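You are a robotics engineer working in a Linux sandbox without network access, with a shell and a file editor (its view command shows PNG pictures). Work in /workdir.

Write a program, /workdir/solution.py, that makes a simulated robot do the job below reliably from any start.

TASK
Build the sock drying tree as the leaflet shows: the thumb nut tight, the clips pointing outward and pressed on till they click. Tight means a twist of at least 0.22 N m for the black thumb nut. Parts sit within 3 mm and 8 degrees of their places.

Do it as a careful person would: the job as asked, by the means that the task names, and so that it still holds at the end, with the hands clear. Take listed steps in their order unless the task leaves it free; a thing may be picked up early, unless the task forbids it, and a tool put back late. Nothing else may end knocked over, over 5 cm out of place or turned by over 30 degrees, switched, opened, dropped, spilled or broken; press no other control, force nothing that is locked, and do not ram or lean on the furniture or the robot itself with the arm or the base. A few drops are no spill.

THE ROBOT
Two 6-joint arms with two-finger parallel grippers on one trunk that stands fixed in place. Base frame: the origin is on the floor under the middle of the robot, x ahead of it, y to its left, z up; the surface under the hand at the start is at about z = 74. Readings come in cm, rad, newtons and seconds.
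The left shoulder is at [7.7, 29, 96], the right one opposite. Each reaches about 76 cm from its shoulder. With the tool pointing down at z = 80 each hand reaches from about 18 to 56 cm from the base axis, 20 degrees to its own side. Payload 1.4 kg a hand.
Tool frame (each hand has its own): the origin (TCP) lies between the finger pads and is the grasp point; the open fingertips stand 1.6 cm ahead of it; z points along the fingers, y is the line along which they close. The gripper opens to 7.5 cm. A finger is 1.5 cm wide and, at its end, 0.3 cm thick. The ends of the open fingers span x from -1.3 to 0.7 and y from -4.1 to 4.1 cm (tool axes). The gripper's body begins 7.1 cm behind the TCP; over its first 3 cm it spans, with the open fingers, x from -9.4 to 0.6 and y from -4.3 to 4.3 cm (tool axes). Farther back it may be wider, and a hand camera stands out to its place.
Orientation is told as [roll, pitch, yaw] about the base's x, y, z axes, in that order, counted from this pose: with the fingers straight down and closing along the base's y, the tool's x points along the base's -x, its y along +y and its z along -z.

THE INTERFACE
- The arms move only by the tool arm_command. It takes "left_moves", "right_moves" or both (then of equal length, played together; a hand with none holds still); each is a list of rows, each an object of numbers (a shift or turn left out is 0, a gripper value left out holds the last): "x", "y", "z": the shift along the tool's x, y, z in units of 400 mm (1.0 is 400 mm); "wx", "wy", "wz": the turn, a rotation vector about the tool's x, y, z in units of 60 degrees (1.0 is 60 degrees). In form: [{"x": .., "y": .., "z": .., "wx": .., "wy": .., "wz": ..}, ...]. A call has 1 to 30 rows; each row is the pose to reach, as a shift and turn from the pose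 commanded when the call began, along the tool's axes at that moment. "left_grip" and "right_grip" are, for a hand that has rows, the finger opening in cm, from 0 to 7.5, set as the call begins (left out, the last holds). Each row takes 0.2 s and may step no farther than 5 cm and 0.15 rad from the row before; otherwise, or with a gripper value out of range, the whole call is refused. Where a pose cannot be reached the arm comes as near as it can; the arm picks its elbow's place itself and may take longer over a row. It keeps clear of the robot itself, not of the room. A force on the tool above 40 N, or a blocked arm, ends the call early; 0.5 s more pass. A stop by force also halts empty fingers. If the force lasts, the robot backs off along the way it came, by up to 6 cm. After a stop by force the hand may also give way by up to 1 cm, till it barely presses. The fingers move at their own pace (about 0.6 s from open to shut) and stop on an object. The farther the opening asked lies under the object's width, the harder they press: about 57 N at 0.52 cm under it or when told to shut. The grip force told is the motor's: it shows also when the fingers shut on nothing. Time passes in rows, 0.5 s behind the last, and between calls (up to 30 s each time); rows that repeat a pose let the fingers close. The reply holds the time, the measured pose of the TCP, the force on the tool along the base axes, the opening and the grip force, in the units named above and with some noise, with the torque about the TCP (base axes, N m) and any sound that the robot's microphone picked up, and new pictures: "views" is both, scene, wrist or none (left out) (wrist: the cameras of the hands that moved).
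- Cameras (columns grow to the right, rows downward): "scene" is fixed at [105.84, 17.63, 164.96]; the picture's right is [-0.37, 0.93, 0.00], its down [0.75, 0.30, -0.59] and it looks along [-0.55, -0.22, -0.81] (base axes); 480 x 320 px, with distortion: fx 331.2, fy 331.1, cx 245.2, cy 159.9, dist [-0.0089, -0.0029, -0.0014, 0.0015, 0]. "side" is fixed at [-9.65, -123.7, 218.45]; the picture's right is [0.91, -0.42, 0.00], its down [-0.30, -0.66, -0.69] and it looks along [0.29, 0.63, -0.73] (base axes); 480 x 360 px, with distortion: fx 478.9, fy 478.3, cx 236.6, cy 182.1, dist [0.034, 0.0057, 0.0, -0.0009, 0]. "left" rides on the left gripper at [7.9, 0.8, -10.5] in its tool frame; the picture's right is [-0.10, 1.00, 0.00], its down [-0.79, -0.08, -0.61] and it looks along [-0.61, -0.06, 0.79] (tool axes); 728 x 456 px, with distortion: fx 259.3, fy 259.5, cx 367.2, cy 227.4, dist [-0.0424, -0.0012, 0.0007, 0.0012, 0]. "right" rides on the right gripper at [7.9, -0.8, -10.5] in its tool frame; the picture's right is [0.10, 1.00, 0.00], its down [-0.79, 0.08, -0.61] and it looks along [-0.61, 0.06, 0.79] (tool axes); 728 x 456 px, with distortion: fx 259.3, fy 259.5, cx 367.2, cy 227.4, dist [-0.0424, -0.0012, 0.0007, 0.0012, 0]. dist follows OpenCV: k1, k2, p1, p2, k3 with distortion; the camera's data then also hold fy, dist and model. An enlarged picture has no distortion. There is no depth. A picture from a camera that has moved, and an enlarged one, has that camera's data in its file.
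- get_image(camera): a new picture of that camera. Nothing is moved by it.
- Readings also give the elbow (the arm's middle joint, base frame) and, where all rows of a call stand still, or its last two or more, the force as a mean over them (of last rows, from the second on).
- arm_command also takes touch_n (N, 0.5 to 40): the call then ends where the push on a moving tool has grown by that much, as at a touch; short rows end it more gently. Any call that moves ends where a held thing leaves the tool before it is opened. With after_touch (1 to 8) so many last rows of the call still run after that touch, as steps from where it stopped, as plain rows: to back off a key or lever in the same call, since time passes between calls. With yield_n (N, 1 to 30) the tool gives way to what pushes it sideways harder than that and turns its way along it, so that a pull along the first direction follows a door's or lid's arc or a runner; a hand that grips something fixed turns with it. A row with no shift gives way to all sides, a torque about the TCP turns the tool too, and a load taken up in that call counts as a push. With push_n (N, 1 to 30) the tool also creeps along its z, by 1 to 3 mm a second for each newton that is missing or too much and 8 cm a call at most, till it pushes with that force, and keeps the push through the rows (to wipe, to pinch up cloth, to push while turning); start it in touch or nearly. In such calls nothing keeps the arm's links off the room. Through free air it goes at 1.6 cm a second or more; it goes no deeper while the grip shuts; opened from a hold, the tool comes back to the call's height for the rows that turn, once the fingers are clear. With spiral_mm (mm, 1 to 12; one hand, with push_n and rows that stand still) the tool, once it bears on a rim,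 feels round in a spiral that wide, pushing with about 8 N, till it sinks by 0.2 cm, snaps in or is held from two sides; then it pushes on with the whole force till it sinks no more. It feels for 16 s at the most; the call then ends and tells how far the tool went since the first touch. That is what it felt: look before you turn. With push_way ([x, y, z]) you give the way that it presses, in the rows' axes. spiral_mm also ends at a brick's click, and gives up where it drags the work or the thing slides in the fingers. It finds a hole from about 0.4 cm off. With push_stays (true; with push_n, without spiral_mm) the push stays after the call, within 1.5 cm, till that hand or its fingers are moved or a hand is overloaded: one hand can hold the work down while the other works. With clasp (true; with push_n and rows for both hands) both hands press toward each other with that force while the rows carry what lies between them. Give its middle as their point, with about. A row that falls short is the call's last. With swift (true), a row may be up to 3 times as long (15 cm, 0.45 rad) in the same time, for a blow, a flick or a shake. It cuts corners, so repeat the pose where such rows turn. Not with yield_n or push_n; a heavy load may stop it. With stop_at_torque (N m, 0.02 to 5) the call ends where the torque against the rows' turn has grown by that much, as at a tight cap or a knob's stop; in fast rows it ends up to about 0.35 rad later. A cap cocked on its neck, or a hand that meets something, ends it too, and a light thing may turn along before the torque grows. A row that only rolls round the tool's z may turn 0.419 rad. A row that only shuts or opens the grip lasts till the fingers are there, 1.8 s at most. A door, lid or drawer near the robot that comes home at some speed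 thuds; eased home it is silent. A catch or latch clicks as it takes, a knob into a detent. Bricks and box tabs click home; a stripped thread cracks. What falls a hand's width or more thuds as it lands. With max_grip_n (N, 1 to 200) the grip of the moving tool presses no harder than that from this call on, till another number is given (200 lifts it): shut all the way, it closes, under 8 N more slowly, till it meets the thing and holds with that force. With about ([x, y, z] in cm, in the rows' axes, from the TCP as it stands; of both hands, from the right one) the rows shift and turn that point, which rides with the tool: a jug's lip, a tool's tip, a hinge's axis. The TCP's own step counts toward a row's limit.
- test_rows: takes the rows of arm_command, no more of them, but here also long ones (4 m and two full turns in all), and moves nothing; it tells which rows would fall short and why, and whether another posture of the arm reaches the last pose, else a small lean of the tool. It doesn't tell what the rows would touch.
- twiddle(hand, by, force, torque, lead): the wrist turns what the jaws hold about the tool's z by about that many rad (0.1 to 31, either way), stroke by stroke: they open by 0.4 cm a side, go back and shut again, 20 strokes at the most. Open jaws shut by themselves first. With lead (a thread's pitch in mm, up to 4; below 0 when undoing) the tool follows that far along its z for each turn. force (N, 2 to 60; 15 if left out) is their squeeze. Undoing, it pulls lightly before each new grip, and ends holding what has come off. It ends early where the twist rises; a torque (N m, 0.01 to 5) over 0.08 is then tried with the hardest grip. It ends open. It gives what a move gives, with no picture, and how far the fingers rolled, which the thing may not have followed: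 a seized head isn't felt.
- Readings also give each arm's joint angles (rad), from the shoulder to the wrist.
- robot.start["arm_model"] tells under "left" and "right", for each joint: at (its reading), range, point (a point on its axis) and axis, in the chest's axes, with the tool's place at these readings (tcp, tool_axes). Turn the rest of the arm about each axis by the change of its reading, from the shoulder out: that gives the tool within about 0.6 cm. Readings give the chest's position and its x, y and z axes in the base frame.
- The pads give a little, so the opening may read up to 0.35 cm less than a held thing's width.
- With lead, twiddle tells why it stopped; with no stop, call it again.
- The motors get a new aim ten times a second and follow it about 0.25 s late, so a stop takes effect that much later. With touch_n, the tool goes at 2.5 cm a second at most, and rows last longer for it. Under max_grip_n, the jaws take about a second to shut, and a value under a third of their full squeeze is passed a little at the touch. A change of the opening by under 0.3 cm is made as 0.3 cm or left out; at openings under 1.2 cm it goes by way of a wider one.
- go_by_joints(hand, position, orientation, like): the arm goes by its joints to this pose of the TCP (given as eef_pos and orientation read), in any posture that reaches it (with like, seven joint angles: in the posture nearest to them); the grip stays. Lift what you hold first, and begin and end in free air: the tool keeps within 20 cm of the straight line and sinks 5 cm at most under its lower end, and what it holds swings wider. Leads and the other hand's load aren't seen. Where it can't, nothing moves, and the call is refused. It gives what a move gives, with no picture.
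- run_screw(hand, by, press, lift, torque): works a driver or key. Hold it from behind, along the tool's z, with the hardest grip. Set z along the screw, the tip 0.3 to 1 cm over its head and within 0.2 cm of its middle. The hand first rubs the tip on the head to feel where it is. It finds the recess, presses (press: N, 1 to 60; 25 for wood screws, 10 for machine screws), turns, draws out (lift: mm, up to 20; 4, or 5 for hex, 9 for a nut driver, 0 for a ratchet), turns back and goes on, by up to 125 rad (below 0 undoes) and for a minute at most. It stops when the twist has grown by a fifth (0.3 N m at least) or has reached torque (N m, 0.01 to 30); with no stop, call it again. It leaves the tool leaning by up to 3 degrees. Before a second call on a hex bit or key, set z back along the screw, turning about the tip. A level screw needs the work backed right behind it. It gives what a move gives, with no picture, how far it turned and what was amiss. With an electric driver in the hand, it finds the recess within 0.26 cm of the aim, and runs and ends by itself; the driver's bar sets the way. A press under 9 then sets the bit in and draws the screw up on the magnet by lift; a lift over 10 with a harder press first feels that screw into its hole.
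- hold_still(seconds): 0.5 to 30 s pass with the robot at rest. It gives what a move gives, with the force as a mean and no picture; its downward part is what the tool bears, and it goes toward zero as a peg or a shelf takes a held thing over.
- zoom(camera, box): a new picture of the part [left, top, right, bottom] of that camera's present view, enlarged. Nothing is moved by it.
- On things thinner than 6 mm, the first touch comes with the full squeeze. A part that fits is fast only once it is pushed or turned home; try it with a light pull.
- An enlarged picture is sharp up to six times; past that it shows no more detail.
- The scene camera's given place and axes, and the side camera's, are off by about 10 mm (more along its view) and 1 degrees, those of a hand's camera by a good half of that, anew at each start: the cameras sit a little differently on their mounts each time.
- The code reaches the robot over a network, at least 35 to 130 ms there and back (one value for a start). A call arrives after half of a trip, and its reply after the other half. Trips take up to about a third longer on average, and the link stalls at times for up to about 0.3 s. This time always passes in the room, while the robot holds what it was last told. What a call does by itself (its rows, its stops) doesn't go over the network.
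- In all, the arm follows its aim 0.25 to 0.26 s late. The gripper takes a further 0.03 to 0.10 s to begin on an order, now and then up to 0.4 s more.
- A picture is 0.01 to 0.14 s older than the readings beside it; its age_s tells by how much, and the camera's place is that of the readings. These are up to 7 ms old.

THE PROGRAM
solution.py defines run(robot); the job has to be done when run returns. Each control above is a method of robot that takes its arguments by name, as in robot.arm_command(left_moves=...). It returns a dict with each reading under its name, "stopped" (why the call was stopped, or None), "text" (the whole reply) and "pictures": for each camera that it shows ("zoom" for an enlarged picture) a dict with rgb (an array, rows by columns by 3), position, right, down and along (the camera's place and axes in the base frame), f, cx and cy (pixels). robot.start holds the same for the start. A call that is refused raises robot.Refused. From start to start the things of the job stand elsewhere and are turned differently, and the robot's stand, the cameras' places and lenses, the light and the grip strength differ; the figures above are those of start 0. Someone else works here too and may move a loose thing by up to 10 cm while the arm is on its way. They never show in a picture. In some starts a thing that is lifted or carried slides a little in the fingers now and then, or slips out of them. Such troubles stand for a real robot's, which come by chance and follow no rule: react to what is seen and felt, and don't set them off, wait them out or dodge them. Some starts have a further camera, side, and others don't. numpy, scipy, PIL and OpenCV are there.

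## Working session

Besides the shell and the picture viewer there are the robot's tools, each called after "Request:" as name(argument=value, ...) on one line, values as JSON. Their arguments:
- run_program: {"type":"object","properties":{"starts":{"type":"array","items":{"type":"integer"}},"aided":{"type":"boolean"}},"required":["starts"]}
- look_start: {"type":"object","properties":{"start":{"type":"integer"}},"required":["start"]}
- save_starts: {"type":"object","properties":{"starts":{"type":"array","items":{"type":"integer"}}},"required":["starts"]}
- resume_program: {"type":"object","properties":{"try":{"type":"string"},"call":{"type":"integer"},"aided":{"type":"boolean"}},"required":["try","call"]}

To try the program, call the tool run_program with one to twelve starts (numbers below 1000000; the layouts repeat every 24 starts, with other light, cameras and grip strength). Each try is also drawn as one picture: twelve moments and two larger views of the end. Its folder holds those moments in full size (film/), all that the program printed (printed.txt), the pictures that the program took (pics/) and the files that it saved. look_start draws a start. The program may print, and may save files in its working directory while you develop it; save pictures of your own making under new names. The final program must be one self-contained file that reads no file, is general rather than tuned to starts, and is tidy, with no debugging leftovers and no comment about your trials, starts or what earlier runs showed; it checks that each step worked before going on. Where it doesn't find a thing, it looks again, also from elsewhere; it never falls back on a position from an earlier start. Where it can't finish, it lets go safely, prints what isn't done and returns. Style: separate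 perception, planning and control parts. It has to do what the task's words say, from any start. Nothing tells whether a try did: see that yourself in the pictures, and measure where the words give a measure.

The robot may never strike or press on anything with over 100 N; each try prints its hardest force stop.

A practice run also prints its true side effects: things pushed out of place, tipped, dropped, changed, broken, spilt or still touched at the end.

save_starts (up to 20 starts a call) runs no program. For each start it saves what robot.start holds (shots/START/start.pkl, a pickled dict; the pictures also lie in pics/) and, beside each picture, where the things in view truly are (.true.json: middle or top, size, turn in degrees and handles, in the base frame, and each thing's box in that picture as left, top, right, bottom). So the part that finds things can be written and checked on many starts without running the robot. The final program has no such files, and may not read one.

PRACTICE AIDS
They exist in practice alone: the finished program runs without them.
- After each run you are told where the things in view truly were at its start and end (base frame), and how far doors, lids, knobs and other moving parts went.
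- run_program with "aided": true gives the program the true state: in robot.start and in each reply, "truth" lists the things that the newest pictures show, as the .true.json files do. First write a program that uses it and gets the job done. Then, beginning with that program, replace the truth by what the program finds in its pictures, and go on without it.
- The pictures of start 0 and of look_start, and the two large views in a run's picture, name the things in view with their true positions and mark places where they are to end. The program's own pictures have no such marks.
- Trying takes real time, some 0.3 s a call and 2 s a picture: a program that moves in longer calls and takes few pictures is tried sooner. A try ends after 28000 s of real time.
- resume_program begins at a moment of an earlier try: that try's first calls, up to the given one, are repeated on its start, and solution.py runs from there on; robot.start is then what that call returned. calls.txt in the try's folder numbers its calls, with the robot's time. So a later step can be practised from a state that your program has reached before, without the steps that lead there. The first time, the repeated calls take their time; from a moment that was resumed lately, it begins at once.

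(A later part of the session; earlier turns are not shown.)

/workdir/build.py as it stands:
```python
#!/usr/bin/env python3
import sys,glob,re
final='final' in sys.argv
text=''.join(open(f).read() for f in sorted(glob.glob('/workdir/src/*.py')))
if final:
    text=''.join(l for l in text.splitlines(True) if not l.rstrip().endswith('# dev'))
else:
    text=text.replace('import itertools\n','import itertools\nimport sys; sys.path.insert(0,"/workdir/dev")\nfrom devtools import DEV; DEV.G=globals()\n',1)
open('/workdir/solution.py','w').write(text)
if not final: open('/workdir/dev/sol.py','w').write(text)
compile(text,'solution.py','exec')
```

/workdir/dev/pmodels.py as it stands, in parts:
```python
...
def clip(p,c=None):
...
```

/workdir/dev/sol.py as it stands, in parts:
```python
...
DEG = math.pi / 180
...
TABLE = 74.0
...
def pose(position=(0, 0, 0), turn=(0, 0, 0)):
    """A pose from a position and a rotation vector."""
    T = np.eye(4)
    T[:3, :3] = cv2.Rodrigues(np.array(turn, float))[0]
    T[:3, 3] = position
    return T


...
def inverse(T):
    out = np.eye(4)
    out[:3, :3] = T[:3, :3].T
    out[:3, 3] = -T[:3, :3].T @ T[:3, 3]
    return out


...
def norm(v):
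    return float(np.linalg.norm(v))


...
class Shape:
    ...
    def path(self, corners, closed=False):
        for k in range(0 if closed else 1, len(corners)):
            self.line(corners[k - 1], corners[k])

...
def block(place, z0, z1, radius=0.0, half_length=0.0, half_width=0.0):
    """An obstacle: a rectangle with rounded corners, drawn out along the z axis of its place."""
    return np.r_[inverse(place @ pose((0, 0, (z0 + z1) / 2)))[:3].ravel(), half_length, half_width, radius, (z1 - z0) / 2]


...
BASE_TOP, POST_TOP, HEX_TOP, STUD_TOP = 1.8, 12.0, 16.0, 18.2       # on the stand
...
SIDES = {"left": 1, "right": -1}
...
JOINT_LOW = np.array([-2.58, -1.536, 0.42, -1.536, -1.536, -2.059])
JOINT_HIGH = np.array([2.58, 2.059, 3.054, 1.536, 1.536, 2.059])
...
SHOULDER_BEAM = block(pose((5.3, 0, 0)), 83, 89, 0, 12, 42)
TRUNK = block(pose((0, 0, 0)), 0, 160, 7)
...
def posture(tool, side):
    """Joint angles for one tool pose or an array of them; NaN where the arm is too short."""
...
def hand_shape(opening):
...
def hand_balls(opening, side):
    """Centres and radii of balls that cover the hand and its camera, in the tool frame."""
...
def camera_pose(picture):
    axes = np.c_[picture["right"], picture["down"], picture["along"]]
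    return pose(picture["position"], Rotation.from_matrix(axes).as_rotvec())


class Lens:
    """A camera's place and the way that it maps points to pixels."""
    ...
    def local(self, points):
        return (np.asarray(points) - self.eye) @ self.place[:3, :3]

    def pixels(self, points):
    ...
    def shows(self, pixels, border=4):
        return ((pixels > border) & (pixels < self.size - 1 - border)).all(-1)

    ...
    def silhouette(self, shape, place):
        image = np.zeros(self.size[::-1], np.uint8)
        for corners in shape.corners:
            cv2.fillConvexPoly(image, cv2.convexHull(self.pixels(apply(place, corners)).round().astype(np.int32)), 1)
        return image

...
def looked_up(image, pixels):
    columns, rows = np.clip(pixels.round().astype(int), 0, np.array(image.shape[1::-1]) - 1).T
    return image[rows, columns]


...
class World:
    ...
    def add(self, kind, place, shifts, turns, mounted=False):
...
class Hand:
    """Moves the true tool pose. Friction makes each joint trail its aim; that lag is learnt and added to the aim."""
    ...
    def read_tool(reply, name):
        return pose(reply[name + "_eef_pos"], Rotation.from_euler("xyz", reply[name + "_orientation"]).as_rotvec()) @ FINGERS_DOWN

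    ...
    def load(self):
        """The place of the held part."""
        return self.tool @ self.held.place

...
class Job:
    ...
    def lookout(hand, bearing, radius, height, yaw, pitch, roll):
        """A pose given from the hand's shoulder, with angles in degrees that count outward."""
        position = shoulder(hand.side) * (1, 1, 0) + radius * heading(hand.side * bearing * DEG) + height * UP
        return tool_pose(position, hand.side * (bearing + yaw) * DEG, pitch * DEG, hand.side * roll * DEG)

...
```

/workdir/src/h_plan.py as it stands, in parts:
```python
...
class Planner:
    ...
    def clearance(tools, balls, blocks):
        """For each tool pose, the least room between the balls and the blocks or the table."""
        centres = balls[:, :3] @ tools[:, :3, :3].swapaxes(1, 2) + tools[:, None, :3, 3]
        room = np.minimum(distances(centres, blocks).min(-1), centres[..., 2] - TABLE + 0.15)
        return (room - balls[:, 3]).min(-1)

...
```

```bash
cd /workdir; cat src/i_hand.py src/j_job.py dev/devtools.py dev/mont.py
```

```text
# ======================================================================================
# Control: one arm with its gripper
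# ======================================================================================

class Trouble(Exception):
    """A step went wrong in a way that another try may mend."""


@dataclass
class Held:
    kind: Kind
    place: np.ndarray       # in the tool frame
    width: float


class Hand:
    """Moves the true tool pose. Friction makes each joint trail its aim; that lag is learnt and added to the aim."""

    STEP_NOISE = 1.2e-3
    JOINT_SETS = [np.array(chosen) for chosen in itertools.product((False, True), repeat=6)][1:]

    def __init__(self, robot, world, name):
        self.robot, self.world, self.name, self.side = robot, world, name, SIDES[name]
        self.held, self.q = None, posture(self.read_tool(robot.start, name), self.side)
        self.given_mount = world.mounts[name]
        self._note(robot.start)
        self.aim, self.opening, self.aim_known = self.q.copy(), self.width, True
        self.lag = np.array([FRICTION_LAG, -FRICTION_LAG])      # when rising, when falling

    @staticmethod
    def read_tool(reply, name):
        return pose(reply[name + "_eef_pos"], Rotation.from_euler("xyz", reply[name + "_orientation"]).as_rotvec()) @ FINGERS_DOWN

    @property
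    def tool(self):
        return self.world.tool(self.name, self.q)

    @property
    def load(self):
        """The place of the held part."""
        return self.tool @ self.held.place

    def _note_tool(self, reading):
        q = posture(reading, self.side)
        if np.isfinite(q).all():
            self.world.arm_moved(self.name, np.abs(q - self.q).max())
            self.q = q

    def note_camera(self, reading):
        tool = reading @ inverse(self.given_mount)
        if norm(tool[:3, 3] - forward(self.q, self.side)[:3, 3]) > 0.03:
            self._note_tool(tool)

    def _note(self, reply):
        self._note_tool(self.read_tool(reply, self.name))
        self.width, self.report = reply[self.name + "_grip_width"], reply["text"]
        self.force = np.array(reply.get(self.name + "_mean force", reply[self.name + "_force"]))

    def _call(self, control, **arguments):
        DEV.call()  # dev
        try:
            reply = control(**arguments)
        except self.robot.Refused as refusal:
            raise Trouble(f"the {self.name} arm refused a move: {refusal}") from refusal
        self._note(reply)
        DEV.reply(self, reply)  # dev
        return reply

    def _send(self, aims, opening=None, **options):
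        """Plays a list of aims, with rows added where they lie too far apart."""
        rows, last = [], self.aim
        for aim in aims:
            step = between(forward(last, self.side), forward(aim, self.side))
            rows += list(np.linspace(last, aim, 2 + int(max(norm(step[:3]) / 4.2, norm(step[3:]) / 0.135)))[1:])
            last = aim
        if opening is not None:
            self.opening = options[self.name + "_grip"] = float(opening)
        for first in range(0, len(rows), 30):
            chunk = np.clip(rows[first:first + 30], JOINT_LOW - (0, 0, 0.1, 0, 0, 0), JOINT_HIGH)
            steps = inverse(forward(self.aim, self.side)) @ forward(chunk, self.side)
            moves = [dict(zip(("x", "y", "z", "wx", "wy", "wz"), np.r_[T[:3, 3] / 40, turn_of(T) / (60 * DEG)].tolist())) for T in steps]
            reply = self._call(self.robot.arm_command, **{self.name + "_moves": moves}, **options)
            self.aim = chunk[-1]
            if reply["stopped"]:
                self.aim, self.aim_known = self.q.copy(), False
                raise Trouble(f"the {self.name} arm was stopped: {reply['stopped']}")
            if self.held and self.opening < self.held.width and self.width < 0.4 * self.held.width - 0.02:
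                raise Trouble(f"the {self.held.kind.name} slipped out of the {self.name} hand")

    def readings_for(self, tool):
        true = posture(tool, self.side)
        if not np.isfinite(true).all():
            raise Trouble(f"the {self.name} arm can't reach a pose")
        return true - self.world.joint_errors(self.name, true)

    def _push_offset(self, q, force):
        """The part of the aim that makes the tool push with a force."""
        return jacobian(q, self.side, forward(q, self.side)[:3, 3])[:3].T @ force / 100 / STIFFNESS

    def follow(self, postures, opening=None, force=None, learn=0.6, rest=0):
        """Takes the readings through the postures, pushing with a force if one is given."""
        aims, passed, start = [], self.q, self.q
        sense = np.zeros(6)
        for q in postures:
            moving = np.abs(q - passed) > 6e-4
            sense, passed = np.where(moving, np.sign(q - passed), sense), np.where(moving, q, passed)
            aim = q + self.lag.mean(0) + sense * (self.lag[0] - self.lag[1]) / 2
            aims.append(aim if force is None else aim + self._push_offset(q, force))
        self._send(aims + aims[-1:] * rest, opening)
        DEV.follow(self, start, postures[-1], sense)  # dev
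        if learn and force is None and self.aim_known:
            stuck = np.abs(self.q - start) < 4e-4
            for row, way in enumerate((1, -1)):
                change = np.clip(self.aim - self.q - self.lag[row], -6e-3, 6e-3) * np.where(stuck, 0.9, learn)
                self.lag[row] += np.where(sense == way, change, 0)
            self.lag = np.clip(self.lag, [-0.6 * FRICTION_LAG, -4 * FRICTION_LAG], [4 * FRICTION_LAG, 0.6 * FRICTION_LAG])

    def travel(self, corners, opening=None):
        pace, postures = 2.2 if self.held else 3.4, []
        for a, b in zip(corners, corners[1:]):
            step = between(forward(a, self.side), forward(b, self.side))
            postures += list(np.linspace(a, b, 2 + int(max(norm(step[:3]) / pace, norm(step[3:]) / 0.11)))[1:])
        before = postures[-2] if len(postures) > 1 else corners[0]
        self.follow(postures[:-1] + [before + share * (postures[-1] - before) for share in (0.6, 0.9, 1)], opening, learn=0.3)

    def glide(self, goal, pace=0.5, start=None, **options):
        """Takes the tool along a straight line."""
        start = self.tool if start is None else start
        step = between(start, goal)
        count = 1 + int(max(norm(step[:3]) / pace, norm(step[3:]) / 0.08))
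        self.follow([self.readings_for(nudged(start, step * k / count)) for k in range(1, count + 1)], **options)

    def settle(self, goal, point=(0, 0, 1), tolerance=0.04, tries=6):
        """Brings a point of the tool to its place in the goal pose, moving as few joints as that takes."""
        weights = np.array([1, 1, 0.35, 4, 4, 3])
        for attempt in range(tries + 1):
            tool = self.tool
            miss = np.r_[apply(goal, point) - apply(tool, point), between(tool, goal)[3:]] * weights
            DEV.note("settle", attempt, miss / weights * [10, 10, 10, 57, 57, 57])  # dev
            if norm(miss) < tolerance * (1 + 0.12 * attempt) or attempt == tries:
                return norm(miss)
            rows = jacobian(self.q, self.side, apply(tool, point)) * weights[:, None]
            best, step = np.inf, np.zeros(6)
            for chosen in self.JOINT_SETS:
                change = np.linalg.lstsq(rows[:, chosen], miss, rcond=None)[0]
                left = norm(rows[:, chosen] @ change - miss) ** 2 + (self.STEP_NOISE * norm(rows[:, chosen])) ** 2
                if left < best:
                    best, step = left, np.zeros(6)
                    step[chosen] = change
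            self.follow([self.q + step])

    def grip(self, opening):
        """Opens or shuts the fingers with the arm slack where it is."""
        rows = 2 + int(abs(opening - self.width) / 2.5)
        self._send([self.q + self.lag.mean(0)] * rows, opening)

    def twiddle(self, by, **options):
        reply = self._call(self.robot.twiddle, hand=self.name, by=by, **options)
        self.aim, self.aim_known, self.opening = self.q.copy(), False, self.width
        return reply

    def reset_aim(self):
        """After a call that left the aim unknown, sets it anew. The hand must be in free air."""
        tool = forward(self.q, self.side)
        angles = Rotation.from_matrix((tool @ FINGERS_DOWN)[:3, :3]).as_euler("xyz")
        aim = self.q.copy()
        self._call(self.robot.go_by_joints, hand=self.name, position=tool[:3, 3].tolist(), orientation=angles.tolist())
        self.aim, self.aim_known = aim, True


# ======================================================================================
# The job
# ======================================================================================

class Job:
    SURVEY = ((-25, 33, 103, 0, 8, 0), (-22, 42, 105, 10, 28, 8), (15, 42, 105, -15, 28, -8), (20, 33, 102, 15, 5, 0),
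              (0, 35, 100, 60, 5, 8), (-20, 36, 100, -60, 8, -10))      # bearing, radius, height, yaw, pitch, roll
    SITE = np.array([35.6, 3.0, TABLE])
    NUDGED = ((0.7, 0.7, 0), np.array([0, 0, 8]) * DEG)

    def __init__(self, robot):
        start = robot.start
        self.world = World({name: inverse(Hand.read_tool(start, name)) @ camera_pose(start["pictures"][name]) for name in SIDES})
        self.hands = [Hand(robot, self.world, name) for name in SIDES]
        self.eyes, self.planner = Eyes(robot, self.world), Planner(self.world, self.hands)
        self.active, self.hex_yaw = None, 0.0

    # ---- getting about

    @staticmethod
    def lookout(hand, bearing, radius, height, yaw, pitch, roll):
        """A pose given from the hand's shoulder, with angles in degrees that count outward."""
        position = shoulder(hand.side) * (1, 1, 0) + radius * heading(hand.side * bearing * DEG) + height * UP
        return tool_pose(position, hand.side * (bearing + yaw) * DEG, pitch * DEG, hand.side * roll * DEG)

    def travel(self, hand, tool, opening=None):
        if self.active not in (None, hand):
            self.park(self.active)
        self.active = hand
        if opening is not None and opening > hand.opening:
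            hand.opening = opening
        way = self.planner.route(hand, hand.readings_for(tool))
        if way is None:
            raise Trouble(f"the {hand.name} hand found no free way")
        hand.travel(way, opening)

    def park(self, hand):
        self.active = hand
        self.travel(hand, self.lookout(hand, 35, 22, 103, 0, 0, 0))
        if not hand.aim_known:
            hand.reset_aim()
        self.active = None

    # ---- looking round

    def survey(self):
        shots = []
        for hand in self.hands:
            for k, lookout in enumerate(self.SURVEY):
                self.travel(hand, self.lookout(hand, *lookout), 7.5)
                picture = self.eyes.wide_picture(hand)
                shots.append((hand, hand.q, picture))
                self.eyes.gains[hand.name] = colour_gain([shot[2] for shot in shots if shot[0] is hand])
                if k == 0:
                    self.eyes.sight_fingers(hand)
                    hand.grip(2.5)
                    self.eyes.sight_fingers(hand)
                    hand.grip(7.5)
                self.eyes.glance(hand, picture, again=3)
        self.eyes.map_table(shots)
        DEV.world(self)  # dev

    def build(self):
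        for hand in self.hands:
            self.park(hand)
        self.survey()


def run(robot):
    DEV.begin(robot)  # dev
    Job(robot).build()
import numpy as np, cv2, pickle, time, os, sys
np.set_printoptions(precision=2,suppress=True,linewidth=200)
class Dev:
    def __init__(s): s.n=0; s.k=0; s.f=None; s.G=None; s.truth=None; s.t0=time.time(); s.clock=0; s.moves=[]
    def begin(s,robot):
        os.makedirs('dbg',exist_ok=True); s.f=open('dbg/log.txt','w',buffering=1); s.robot=robot
    def call(s): s.n+=1
    def note(s,*a):
        if s.f: print(f'{s.n:4d}',*[round(float(x),3) if isinstance(x,(float,np.floating)) else x for x in a],file=s.f)
    def log(s,*a): s.note('##',*a)
    def reply(s,hand,r):
        s.clock=r.get('clock',0)
        extra=[l for l in r['text'].split('\n') if not l.startswith(('left_','right_','chest','clock')) and 'joints allow' not in l and l.strip()]
        if extra or r['stopped']: s.log('reply',r['stopped'],extra)
    def follow(s,h,start,goal,sense):
        s.note('move',h.name[0],h.tool[:3,3],'want',(goal-start)[:]*1000 if np.abs(goal-start).max()<.1 else 'far','miss',np.round((h.q-goal)*1000,1),'F',h.force,'w',h.width)
        s.moves.append((s.n,h.name,start,goal,sense,h.q.copy(),h.aim.copy(),h.lag.copy()))
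    def fit(s,name,view,shape,guess,spread,blockers,starts,fit):
        if not view or not fit: s.note('fit',name,'no view'); return
        G=s.G; d=G['between'](guess,fit.place); s.k+=1
        s.note('fit',s.k,name,'OK' if fit.good else 'BAD','seen %.1f out %.2f det %.2f col %.2f'%(fit.seen,fit.outline,fit.detail,fit.colour),'at',fit.place[:3,3],'yaw %.1f tilt %.1f'%(G['yaw_of'](fit.place)*57.3,G['tilt_of'](fit.place)*57.3),'d',d[:3]*10,d[3:]*57.3)
        if not s.f: return
        cv2.imwrite(f'dbg/f{s.k:03d}.jpg',s.draw(view,shape,fit.place,blockers,f'{s.k} {name} {fit.outline:.2f} {fit.detail:.2f} {fit.colour:.2f}'),[1,80])
        pickle.dump(dict(n=s.n,name=name,lens=(view.place,view.focal,view.centre,view.bend),gain=view.gain,shape=s.key(shape),guess=guess,spread=spread,blockers=[(s.key(a),b) for a,b in blockers],starts=starts,place=fit.place),open(f'dbg/f{s.k:03d}.pkl','wb'))
    def key(s,shape):
        for k in s.G['KINDS']:
            if k.shape is shape: return k.name
        return float(2*np.abs(shape.corners[0][:,1]).min())
    def draw(s,view,shape,place,blockers,text):
        im=np.ascontiguousarray((np.clip(view.rgb,0,1)*255).astype(np.uint8)[:,:,::-1]); e=s.G['visible_edges'](view,shape,place,blockers)
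        for u,o in zip(e.pixels,e.outline): cv2.circle(im,tuple(np.round(u*8).astype(int).tolist()),7,(255,0,255) if o else (255,255,0),-1,cv2.LINE_AA,3)
        cv2.putText(im,text,(4,445),0,.7,(0,255,255),2); return im
    def glance(s,view,covered,found):
        s.k+=1; s.note('glance',s.k,[k.name for k,_,_ in found])
        if not s.f: return
        im=np.ascontiguousarray((np.clip(view.rgb,0,1)*255).astype(np.uint8)[:,:,::-1]); cv2.drawContours(im,cv2.findContours(covered,0,1)[0],-1,(0,255,255),1)
        for k,u,y in found: cv2.putText(im,k.name[:4],tuple(u.astype(int).tolist()),0,.45,(255,0,255),1)
        cv2.putText(im,str(s.k),(4,445),0,.7,(0,255,255),2); cv2.imwrite(f'dbg/f{s.k:03d}.jpg',im)
        pickle.dump(dict(n=s.n,name='glance',lens=(view.place,view.focal,view.centre,view.bend),gain=view.gain,covered=np.packbits(covered)),open(f'dbg/f{s.k:03d}.pkl','wb'))
    def hexagon(s,view,stand,yaws,scores,blockers):
        s.k+=1; s.note('hex',s.k,'best %.0f'%(yaws[scores.argmax()]*57.3),np.round(scores[::3],1))
        if view and s.f:
            im=np.ascontiguousarray((np.clip(view.rgb,0,1)*255).astype(np.uint8)[:,:,::-1]); cv2.imwrite(f'dbg/f{s.k:03d}.jpg',im)
            pickle.dump(dict(n=s.n,name='hex',lens=(view.place,view.focal,view.centre,view.bend),gain=view.gain,place=stand.place,blockers=[(s.key(a),b) for a,b in blockers]),open(f'dbg/f{s.k:03d}.pkl','wb'))
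    def world(s,job):
        G=s.G; w=job.world
        for t in sorted(w.things,key=lambda t:t.kind.name):
            c={'arm':4.3,'clip':2.2}.get(t.kind.name,0); s.log('thing',t.kind.name,G['apply'](t.place,(c,0,0)),'yaw %.1f tilt %.1f'%(G['yaw_of'](t.place)*57.3,G['tilt_of'](t.place)*57.3),t.sightings,'mounted'*t.mounted)
        for h in job.hands: s.log('cal',h.name,w.errors[h.name][:12]*57.3,'mount',G['between'](h.given_mount,w.mounts[h.name])*[1,1,1,57,57,57],'lag',np.round(h.lag*1000,1).tolist())
        if w.table:
            L=w.table.leaflet; s.log('leaflet',None if L is None else (L[:3,3],round(G['yaw_of'](L)*57.3)))
            im=cv2.cvtColor(np.clip(w.table.inland*20+(w.table.inland>0)*80,0,255).astype(np.uint8),8); P=lambda p:tuple(((p[:2]-w.table.ORIGIN)/w.table.CELL)[::-1].astype(int).tolist())
            for t in w.things:
                for p in G['apply'](t.place,t.kind.probes): cv2.circle(im,P(p),1,(0,0,255),-1)
            if L is not None: cv2.line(im,P(G['apply'](L,(0,21,0))),P(G['apply'](L,(0,-21,0))),(0,255,0),1)
            cv2.imwrite('dbg/map.png',im)
        s.log('time real %.0f cpu %.0f sim %.0f'%(time.time()-s.t0,time.process_time(),s.clock)); pickle.dump(s.moves,open('dbg/moves.pkl','wb'))
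DEV=Dev()
#!/usr/bin/env python3
# usage: mont.py cols width files...
import sys, cv2, numpy as np, os
def mont(files, cols, w, out='/workdir/v.png'):
    ims=[]
    for f in files:
        im=cv2.imread(f) if isinstance(f,str) else f
        im=cv2.resize(im,(w,int(im.shape[0]*w/im.shape[1])),interpolation=cv2.INTER_AREA if w<im.shape[1] else cv2.INTER_CUBIC)
        if isinstance(f,str): cv2.putText(im,os.path.basename(f)[:-4],(3,14),0,0.5,(0,255,255),1)
        ims.append(im)
    h=max(i.shape[0] for i in ims); rows=-(-len(ims)//cols)
    M=np.zeros((rows*h,cols*w,3),np.uint8)
    for k,i in enumerate(ims): M[k//cols*h:k//cols*h+i.shape[0],k%cols*w:k%cols*w+w]=i
    cv2.imwrite(out,M)
if __name__=='__main__': mont(sys.argv[3:],int(sys.argv[1]),int(sys.argv[2]))
```

View /workdir/start0/pics/000_scene.png

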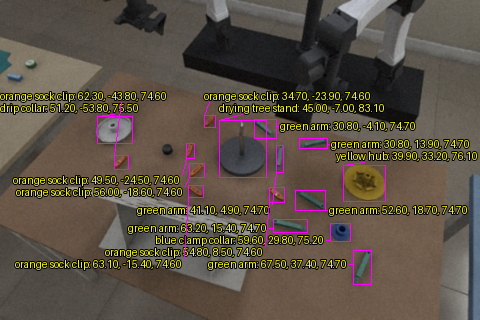

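```bash
cd /workdir; ./build.py; cat > /tmp/t.py <<'E'
import sys; sys.path.insert(0,'/workdir/dev')
from sol import *
class H: side=1
for lk in [(35,22,103,0,0,0),(35,22,100,0,10,0),(35,22,103,0,15,0),(-25, 33, 102, 0, 15, 0), (-22, 42, 105, 10, 28, 8), (15, 42, 105, -15, 28, -8), (20, 33, 100, 15, 12, 0),
              (0, 35, 98, 60, 5, 12), (0,35,98,60,15,12),(0,35,98,60,15,0),(-20, 36, 98, -60, 8, -10),(-20, 36, 98, -60, 15, -15),(-20, 36, 98, -50, 15, 0)]:
    T=Job.lookout(H,*lk); print(lk, posture(T,1).round(2), T[:3,3].round(1))
E
python3 /tmp/t.py
```

```text
(35, 22, 103, 0, 0, 0) [ 0.61 -0.01  1.64  1.51  0.    0.  ] [ 24.   42.6 103. ]
(35, 22, 100, 0, 10, 0) [ 0.61 -0.19  1.9   1.25  0.    0.  ] [ 24.   42.6 100. ]
(35, 22, 103, 0, 15, 0) [ 0.61 -0.25  1.83  1.3   0.    0.  ] [ 24.   42.6 103. ]
(-25, 33, 102, 0, 15, 0) [-0.44  0.16  1.48  1.24  0.   -0.  ] [ 35.9  16.1 102. ]
(-22, 42, 105, 10, 28, 8) [-0.46  0.36  1.14  1.18  0.24 -0.16] [ 44.9  14.3 105. ]
(15, 42, 105, -15, 28, -8) [ 0.35  0.38  1.11  1.22 -0.28  0.25] [ 46.6  40.9 105. ]
(20, 33, 100, 15, 12, 0) [ 0.36  0.2   1.51  1.23  0.05 -0.25] [ 37.   41.3 100. ]
(0, 35, 98, 60, 5, 12) [ 0.02  0.54  1.15  1.59  0.18 -1.03] [41. 30. 98.]
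(0, 35, 98, 60, 15, 12) [-0.05  0.45  1.26  1.49  0.33 -1.08] [41. 30. 98.]
(0, 35, 98, 60, 15, 0) [-0.    0.26  1.51  1.24  0.23 -1.03] [41. 30. 98.]
(-20, 36, 98, -60, 8, -10) [-0.36  0.52  1.16  1.54 -0.21  1.04] [39.8 17.7 98. ]
(-20, 36, 98, -60, 15, -15) [-0.29  0.55  1.13  1.58 -0.35  1.09] [39.8 17.7 98. ]
(-20, 36, 98, -50, 15, 0) [-0.35  0.29  1.48  1.21 -0.2   0.86] [39.8 17.7 98. ]
```

```bash
cd /workdir; cat > /tmp/t.py <<'E'
import sys,json,pickle,glob; sys.path.insert(0,'/workdir/dev')
from sol import *
st=pickle.load(open('shots/0/start.pkl','rb'))
mounts={name: inverse(Hand.read_tool(st, name)) @ camera_pose(st["pictures"][name]) for name in SIDES}
P=[]
for s in range(24):
    seen={}
    for f in glob.glob(f'shots/{s}/pics/*.true.json'):
        d=json.load(open(f))
        for t in d['things']: seen[(t['name'],tuple(t['centre']))]=t
    P+=[t['centre'] for t in seen.values()]
P=np.array(P); print(P.min(0),P.max(0),len(P))
im=np.zeros((400,640,3),np.uint8)
g=np.array([(x,y,74.7) for x in np.arange(10,100,1.) for y in np.arange(-80,80,1.)])
def cover(S):
    cnt=np.zeros(len(g))
    for name,side in SIDES.items():
        class H: pass
        H.side=side
        for lk in S:
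            T=Job.lookout(H,*lk); L=Lens(st['pictures'][name],T@mounts[name])
            if side==1: print(lk,posture(T,1).round(2),T[:3,3].round(1))
            px=L.pixels(g); m=cv2.dilate(L.silhouette(hand_shape(7.5),T),np.ones((31,31)))
            cnt+=L.shows(px,25)&(looked_up(m,px)==0)&(np.linalg.norm(g-L.eye,axis=1)<58)&(L.local(g)[:,2]>5)
    return cnt.reshape(90,160)
c=cover([(-35,28,100,-5,5,0), (-22, 42, 105, 10, 28, 8), (15, 42, 105, -15, 28, -8), (25, 27, 100, 10, 5, 0), (0,35,98,60,15,0),(-20,36,98,-55,15,0)])
im=cv2.resize(cv2.applyColorMap(np.clip(c*40,0,255).astype(np.uint8),cv2.COLORMAP_JET),None,fx=5,fy=5,interpolation=0)
for p in P: cv2.circle(im,(int((p[1]+80)*5),int((p[0]-10)*5)),2,(255,255,255),-1)
cv2.imwrite('v.png',im)
print(np.bincount(c[(P[:,0]-10).astype(int),(P[:,1]+80).astype(int)].astype(int)))
E
python3 /tmp/t.py
```

```text
[ 18.9 -66.   74.6] [74.5 49.4 83.1] 384
(-35, 28, 100, -5, 5, 0) [-0.62  0.12  1.61  1.33 -0.01  0.08] [ 28.9  13.9 100. ]
(-22, 42, 105, 10, 28, 8) [-0.46  0.36  1.14  1.18  0.24 -0.16] [ 44.9  14.3 105. ]
(15, 42, 105, -15, 28, -8) [ 0.35  0.38  1.11  1.22 -0.28  0.25] [ 46.6  40.9 105. ]
(25, 27, 100, 10, 5, 0) [ 0.45  0.08  1.65  1.32  0.01 -0.16] [ 30.5  41.4 100. ]
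(0, 35, 98, 60, 15, 0) [-0.    0.26  1.51  1.24  0.23 -1.03] [41. 30. 98.]
(-20, 36, 98, -55, 15, 0) [-0.35  0.29  1.47  1.23 -0.21  0.94] [39.8 17.7 98. ]
[ 8 22 87 84 70 48 41 21  3]
```

View /workdir/v.png

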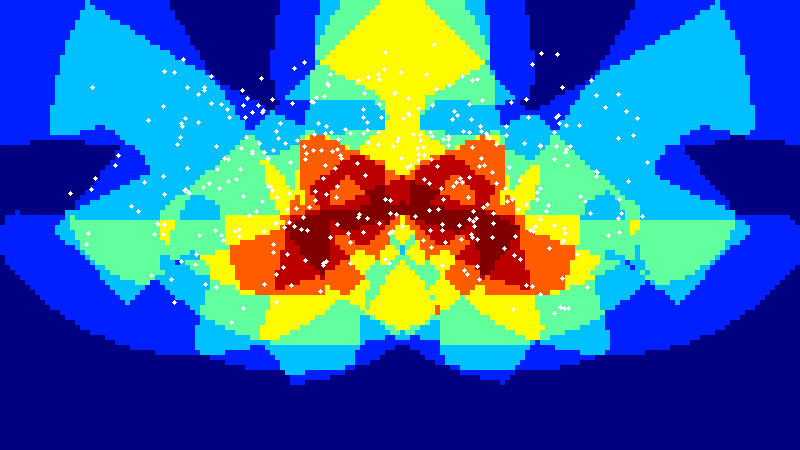

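```bash
cd /workdir; cat >> /tmp/t.py <<'E'
import itertools
# symmetric: use the left hand, mirror cover
class H: side=1
C=[];V=[]
base=[SHOULDER_BEAM,TRUNK,block(pose((14, -42, 0)), 89, 140, 0, 22, 17),block(pose((60, 0, 0)), 0, TABLE + STUD_TOP, 0, 40, 90), block(pose((80, 0, 0)), 0, 106, 0, 20, 90)]
for b,r,h,y,p in itertools.product((-45,-25,0,20,45,65),(20,27,34,41),(98,102,105),(-90,-60,-30,0,30,60,90),(-10,0,10,20,30)):
    lk=(b,r,h,y,p,0); T=Job.lookout(H,*lk); q=posture(T,1)
    if not (np.minimum(q-JOINT_LOW,JOINT_HIGH-q)>0.16).all(): continue
    if Planner.clearance(T[None],hand_balls(7.5,1),base)[0]<3.5: continue
    L=Lens(st['pictures']['left'],T@mounts['left']); px=L.pixels(g)
    if not C: m=cv2.dilate(L.silhouette(hand_shape(7.5),T),np.ones((41,41)))
    d=np.linalg.norm(g-L.eye,axis=1)
    v=(L.shows(px,30)&(looked_up(m,px)==0)&(d<56)&(L.local(g)[:,2]>5)).reshape(90,160).astype(int)
    C.append(lk); V.append(v+v[:,::-1])
V=np.array(V,np.int8); print(len(C))
x,y=np.meshgrid(np.arange(10,100.),np.arange(-80,80.),indexing='ij')
W=(x>=17)&(np.hypot(x-6,np.abs(y)-30)<72)&(np.abs(y)<70)
val=np.array([0,1,1.45,1.6]+[1.65]*30)
S=[]
def best(S):
    c=V[S].sum(0)[W] if S else 0
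    sc=val[V[:,W]+c].mean(1); return int(sc.argmax()),sc.max()
for k in range(6): S.append(best(S)[0])
for it in range(12):
    S.pop(0); k,sc=best(S); S.append(k)
print(sc,[C[k] for k in S])
c=cover([C[k] for k in S])
im=cv2.resize(cv2.applyColorMap(np.clip(c*40,0,255).astype(np.uint8),cv2.COLORMAP_JET),None,fx=5,fy=5,interpolation=0)
for p in P: cv2.circle(im,(int((p[1]+80)*5),int((p[0]-10)*5)),2,(255,255,255),-1)
cv2.imwrite('v.png',im)
print(np.bincount(c[(P[:,0]-10).astype(int),(P[:,1]+80).astype(int)].astype(int)))
E
python3 /tmp/t.py | tail -9
```

```text
913
1.5500308527706608 [(0, 34, 98, 30, 10, 0), (-25, 20, 98, 30, 0, 0), (-25, 34, 98, 60, 10, 0), (0, 34, 98, 60, 10, 0), (20, 34, 98, -60, 10, 0), (20, 41, 102, 30, 20, 0)]
(0, 34, 98, 30, 10, 0) [ 0.02  0.27  1.51  1.22  0.08 -0.5 ] [40. 30. 98.]
(-25, 20, 98, 30, 0, 0) [-0.34 -0.13  1.94  1.32  0.   -0.43] [24.1 21.5 98. ]
(-25, 34, 98, 60, 10, 0) [-0.4   0.26  1.51  1.28  0.15 -1.  ] [36.8 15.6 98. ]
(0, 34, 98, 60, 10, 0) [ 0.04  0.26  1.51  1.28  0.15 -1.  ] [40. 30. 98.]
(20, 34, 98, -60, 10, 0) [ 0.31  0.26  1.51  1.28 -0.15  1.  ] [37.9 41.6 98. ]
(20, 41, 102, 30, 20, 0) [ 0.33  0.43  1.13  1.28  0.18 -0.52] [ 44.5  44.  102. ]
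[  0   0  15 149 135  66  19]
```

View /workdir/v.png

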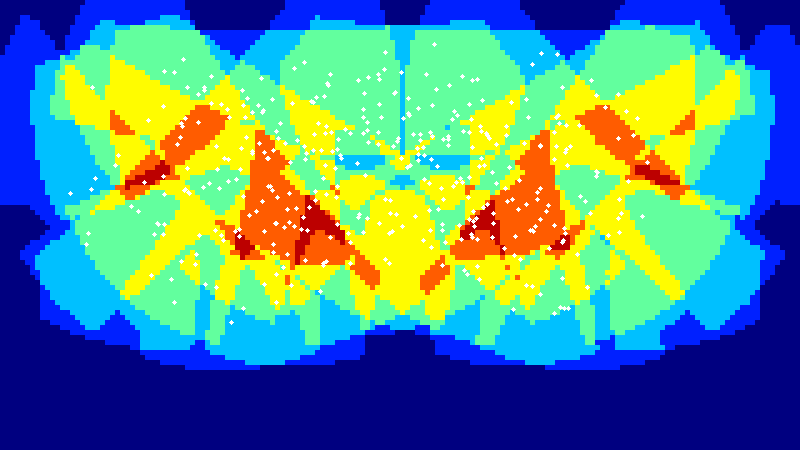

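```bash
cd /workdir; python3 - <<'E'
import re
p='src/j_job.py'; s=open(p).read()
a=s.index('    SURVEY = ('); b=s.index('    SITE =')
s=s[:a]+'''    SURVEY = ((-25, 20, 98, 30, 0), (-25, 34, 98, 60, 10), (-22, 42, 105, 5, 28), (20, 34, 98, -60, 10),
              (0, 34, 98, 30, 10), (0, 34, 98, 60, 10), (20, 41, 102, 30, 20))      # bearing, radius, height, yaw, pitch
'''+s[b:]
s=s.replace("def lookout(hand, bearing, radius, height, yaw, pitch, roll):","def lookout(hand, bearing, radius, height, yaw, pitch):")
s=s.replace("pitch * DEG, hand.side * roll * DEG)","pitch * DEG)")
s=s.replace("self.lookout(hand, 35, 22, 103, 0, 0, 0)","self.lookout(hand, 35, 22, 100, 0, 10)")
open(p,'w').write(s)
E
./build.py
cat > dev/cmp.py <<'E'
#!/usr/bin/env python3
import sys,re,json,glob,numpy as np
np.set_printoptions(precision=2,suppress=True,linewidth=200)
NAMES={'drying tree stand':'stand','drip collar':'drip','yellow hub':'hub','green arm':'arm','blue clamp collar':'clamp','orange sock clip':'clip'}
for run in sys.argv[1:]:
    s=int(re.search(r'start(\d+)',run).group(1))%24; T={}
    for f in glob.glob(f'/workdir/shots/{s}/pics/*.true.json'):
        for t in json.load(open(f))['things']: T[tuple(t['centre'])]=t
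    est=[]
    for l in open(run+'/dbg/log.txt'):
        m=re.search(r'## thing (\w+).*?\[(.*?)\] yaw (\S+) tilt \S+ (\d+)',l)
        if m: est.append((m.group(1),np.array(m.group(2).split(),float),float(m.group(3)),int(m.group(4))))
        if re.search('## (leaflet|time|cal)',l): print(l.strip()[:330])
        if '## time' in l: break
    out=[]; used=set()
    for c,t in T.items():
        n=NAMES[t['name']]; e=[(np.hypot(*(x[1][:2]-c[:2])),i) for i,x in enumerate(est) if x[0]==n]
        if not e or min(e)[0]>3: out.append(f'MISSING {n}{c[:2]}'); continue
        i=min(e)[1]; used.add(i); d=est[i][1][:2]-c[:2]; out.append(f'{n}({d[0]:.1f},{d[1]:.1f})x{est[i][3]}')
    print(run,' '.join(out),'| extra',[(x[0],x[1][:2],x[3]) for i,x in enumerate(est) if i not in used])
E
chmod +x dev/cmp.py
```

```text
(no output)
```

Request:
run_program(starts=[0,6])

```text
start 0: the program ran to its end; ended at 59 s after 105 calls; force stops 0; side effects: none; picture: runs/012_start0/film.png
truly, at the start (base frame, cm): drying tree stand middle [45.0, -7.0, 83.1], turned -90.0 degrees; drip collar middle [51.2, -53.8, 75.5], turned -176.0 degrees; yellow hub middle [39.9, 33.2, 76.1], turned -117.0 degrees; green arm middle [30.8, -4.1, 74.7], turned 66.0 degrees; green arm middle [41.1, 4.9, 74.7], turned 12.0 degrees; green arm middle [52.6, 18.7, 74.7], turned -106.0 degrees; green arm middle [67.5, 37.4, 74.7], turned -11.0 degrees; green arm middle [30.8, 13.9, 74.7], turned -54.0 degrees; green arm middle [63.2, 15.4, 74.7], turned 98.0 degrees; blue clamp collar middle [59.6, 29.8, 75.2], turned 164.0 degrees; orange sock clip middle [34.7, -23.9, 74.6], turned -8.0 degrees; orange sock clip middle [54.8, 8.5, 74.6], turned 67.0 degrees; orange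 sock clip middle [49.5, -24.5, 74.6], turned 10.0 degrees; orange sock clip middle [56.0, -18.6, 74.6], turned -17.0 degrees; orange sock clip middle [62.3, -43.8, 74.6], turned -9.0 degrees; orange sock clip middle [63.1, -15.4, 74.6], turned 75.0 degrees
truly, at the end (base frame, cm): drying tree stand middle [45.0, -7.0, 83.1], turned -90.0 degrees; drip collar middle [51.2, -53.8, 75.5], turned -176.0 degrees; yellow hub middle [39.9, 33.2, 76.1], turned -117.0 degrees; green arm middle [30.8, -4.1, 74.7], turned 66.0 degrees; green arm middle [41.1, 4.9, 74.7], turned 12.0 degrees; green arm middle [52.6, 18.7, 74.7], turned -106.0 degrees; green arm middle [67.5, 37.4, 74.7], turned -11.0 degrees; green arm middle [30.8, 13.9, 74.7], turned -54.0 degrees; green arm middle [63.2, 15.4, 74.7], turned 98.0 degrees; blue clamp collar middle [59.6, 29.8, 75.2], turned 164.0 degrees; orange sock clip middle [34.7, -23.9, 74.6], turned -8.0 degrees; orange sock clip middle [54.8, 8.5, 74.6], turned 67.0 degrees; orange sock clip middle [49.5, -24.5, 74.6], turned 10.0 degrees; orange sock clip middle [56.0, -18.6, 74.6], turned -17.0 degrees; orange sock clip middle [62.3, -43.8, 74.6], turned -9.0 degrees; orange sock clip middle [63.1, -15.4, 74.6], turned 75.0 degrees

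start 6: the program ran to its end; ended at 64 s after 97 calls; force stops 0; side effects: none; picture: runs/012_start6/film.png
truly, at the start (base frame, cm): drying tree stand middle [33.9, 10.4, 83.1], turned -87.0 degrees; drip collar middle [41.7, -35.1, 75.5], turned -108.0 degrees; yellow hub middle [28.9, 43.7, 76.1], turned 65.0 degrees; green arm middle [46.3, 45.7, 74.7], turned 2.0 degrees; green arm middle [22.8, 26.5, 74.7], turned -111.0 degrees; green arm middle [34.6, 31.8, 74.7], turned -178.0 degrees; green arm middle [44.5, 39.4, 74.7], turned -20.0 degrees; green arm middle [60.9, 35.5, 74.7], turned 88.0 degrees; green arm middle [54.7, 18.6, 74.7], turned 102.0 degrees; blue clamp collar middle [55.0, 30.9, 75.2], turned -90.0 degrees; orange sock clip middle [39.3, -19.1, 74.6], turned -96.0 degrees; orange sock clip middle [64.8, -24.8, 74.6], turned 16.0 degrees; orange sock clip middle [30.4, -17.4, 74.6], turned -33.0 degrees; orange sock clip middle [55.4, -23.2, 74.6], turned -141.0 degrees; orange sock clip middle [49.9, -3.0, 74.6], turned -120.0 degrees; orange sock clip middle [49.9, 8.6, 74.6], turned -163.0 degrees
truly, at the end (base frame, cm): drying tree stand middle [33.9, 10.4, 83.1], turned -87.0 degrees; drip collar middle [41.7, -35.1, 75.5], turned -108.0 degrees; yellow hub middle [28.9, 43.7, 76.1], turned 65.0 degrees; green arm middle [46.3, 45.7, 74.7], turned 2.0 degrees; green arm middle [22.8, 26.5, 74.7], turned -111.0 degrees; green arm middle [34.6, 31.8, 74.7], turned -178.0 degrees; green arm middle [44.5, 39.4, 74.7], turned -20.0 degrees; green arm middle [60.9, 35.5, 74.7], turned 88.0 degrees; green arm middle [54.7, 18.6, 74.7], turned 102.0 degrees; blue clamp collar middle [55.0, 30.9, 75.2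], turned -90.0 degrees; orange sock clip middle [39.3, -19.1, 74.6], turned -96.0 degrees; orange sock clip middle [64.8, -24.8, 74.6], turned 16.0 degrees; orange sock clip middle [30.4, -17.4, 74.6], turned -33.0 degrees; orange sock clip middle [55.4, -23.2, 74.6], turned -141.0 degrees; orange sock clip middle [49.9, -3.0, 74.6], turned -120.0 degrees; orange sock clip middle [49.9, 8.6, 74.6], turned -163.0 degrees
```

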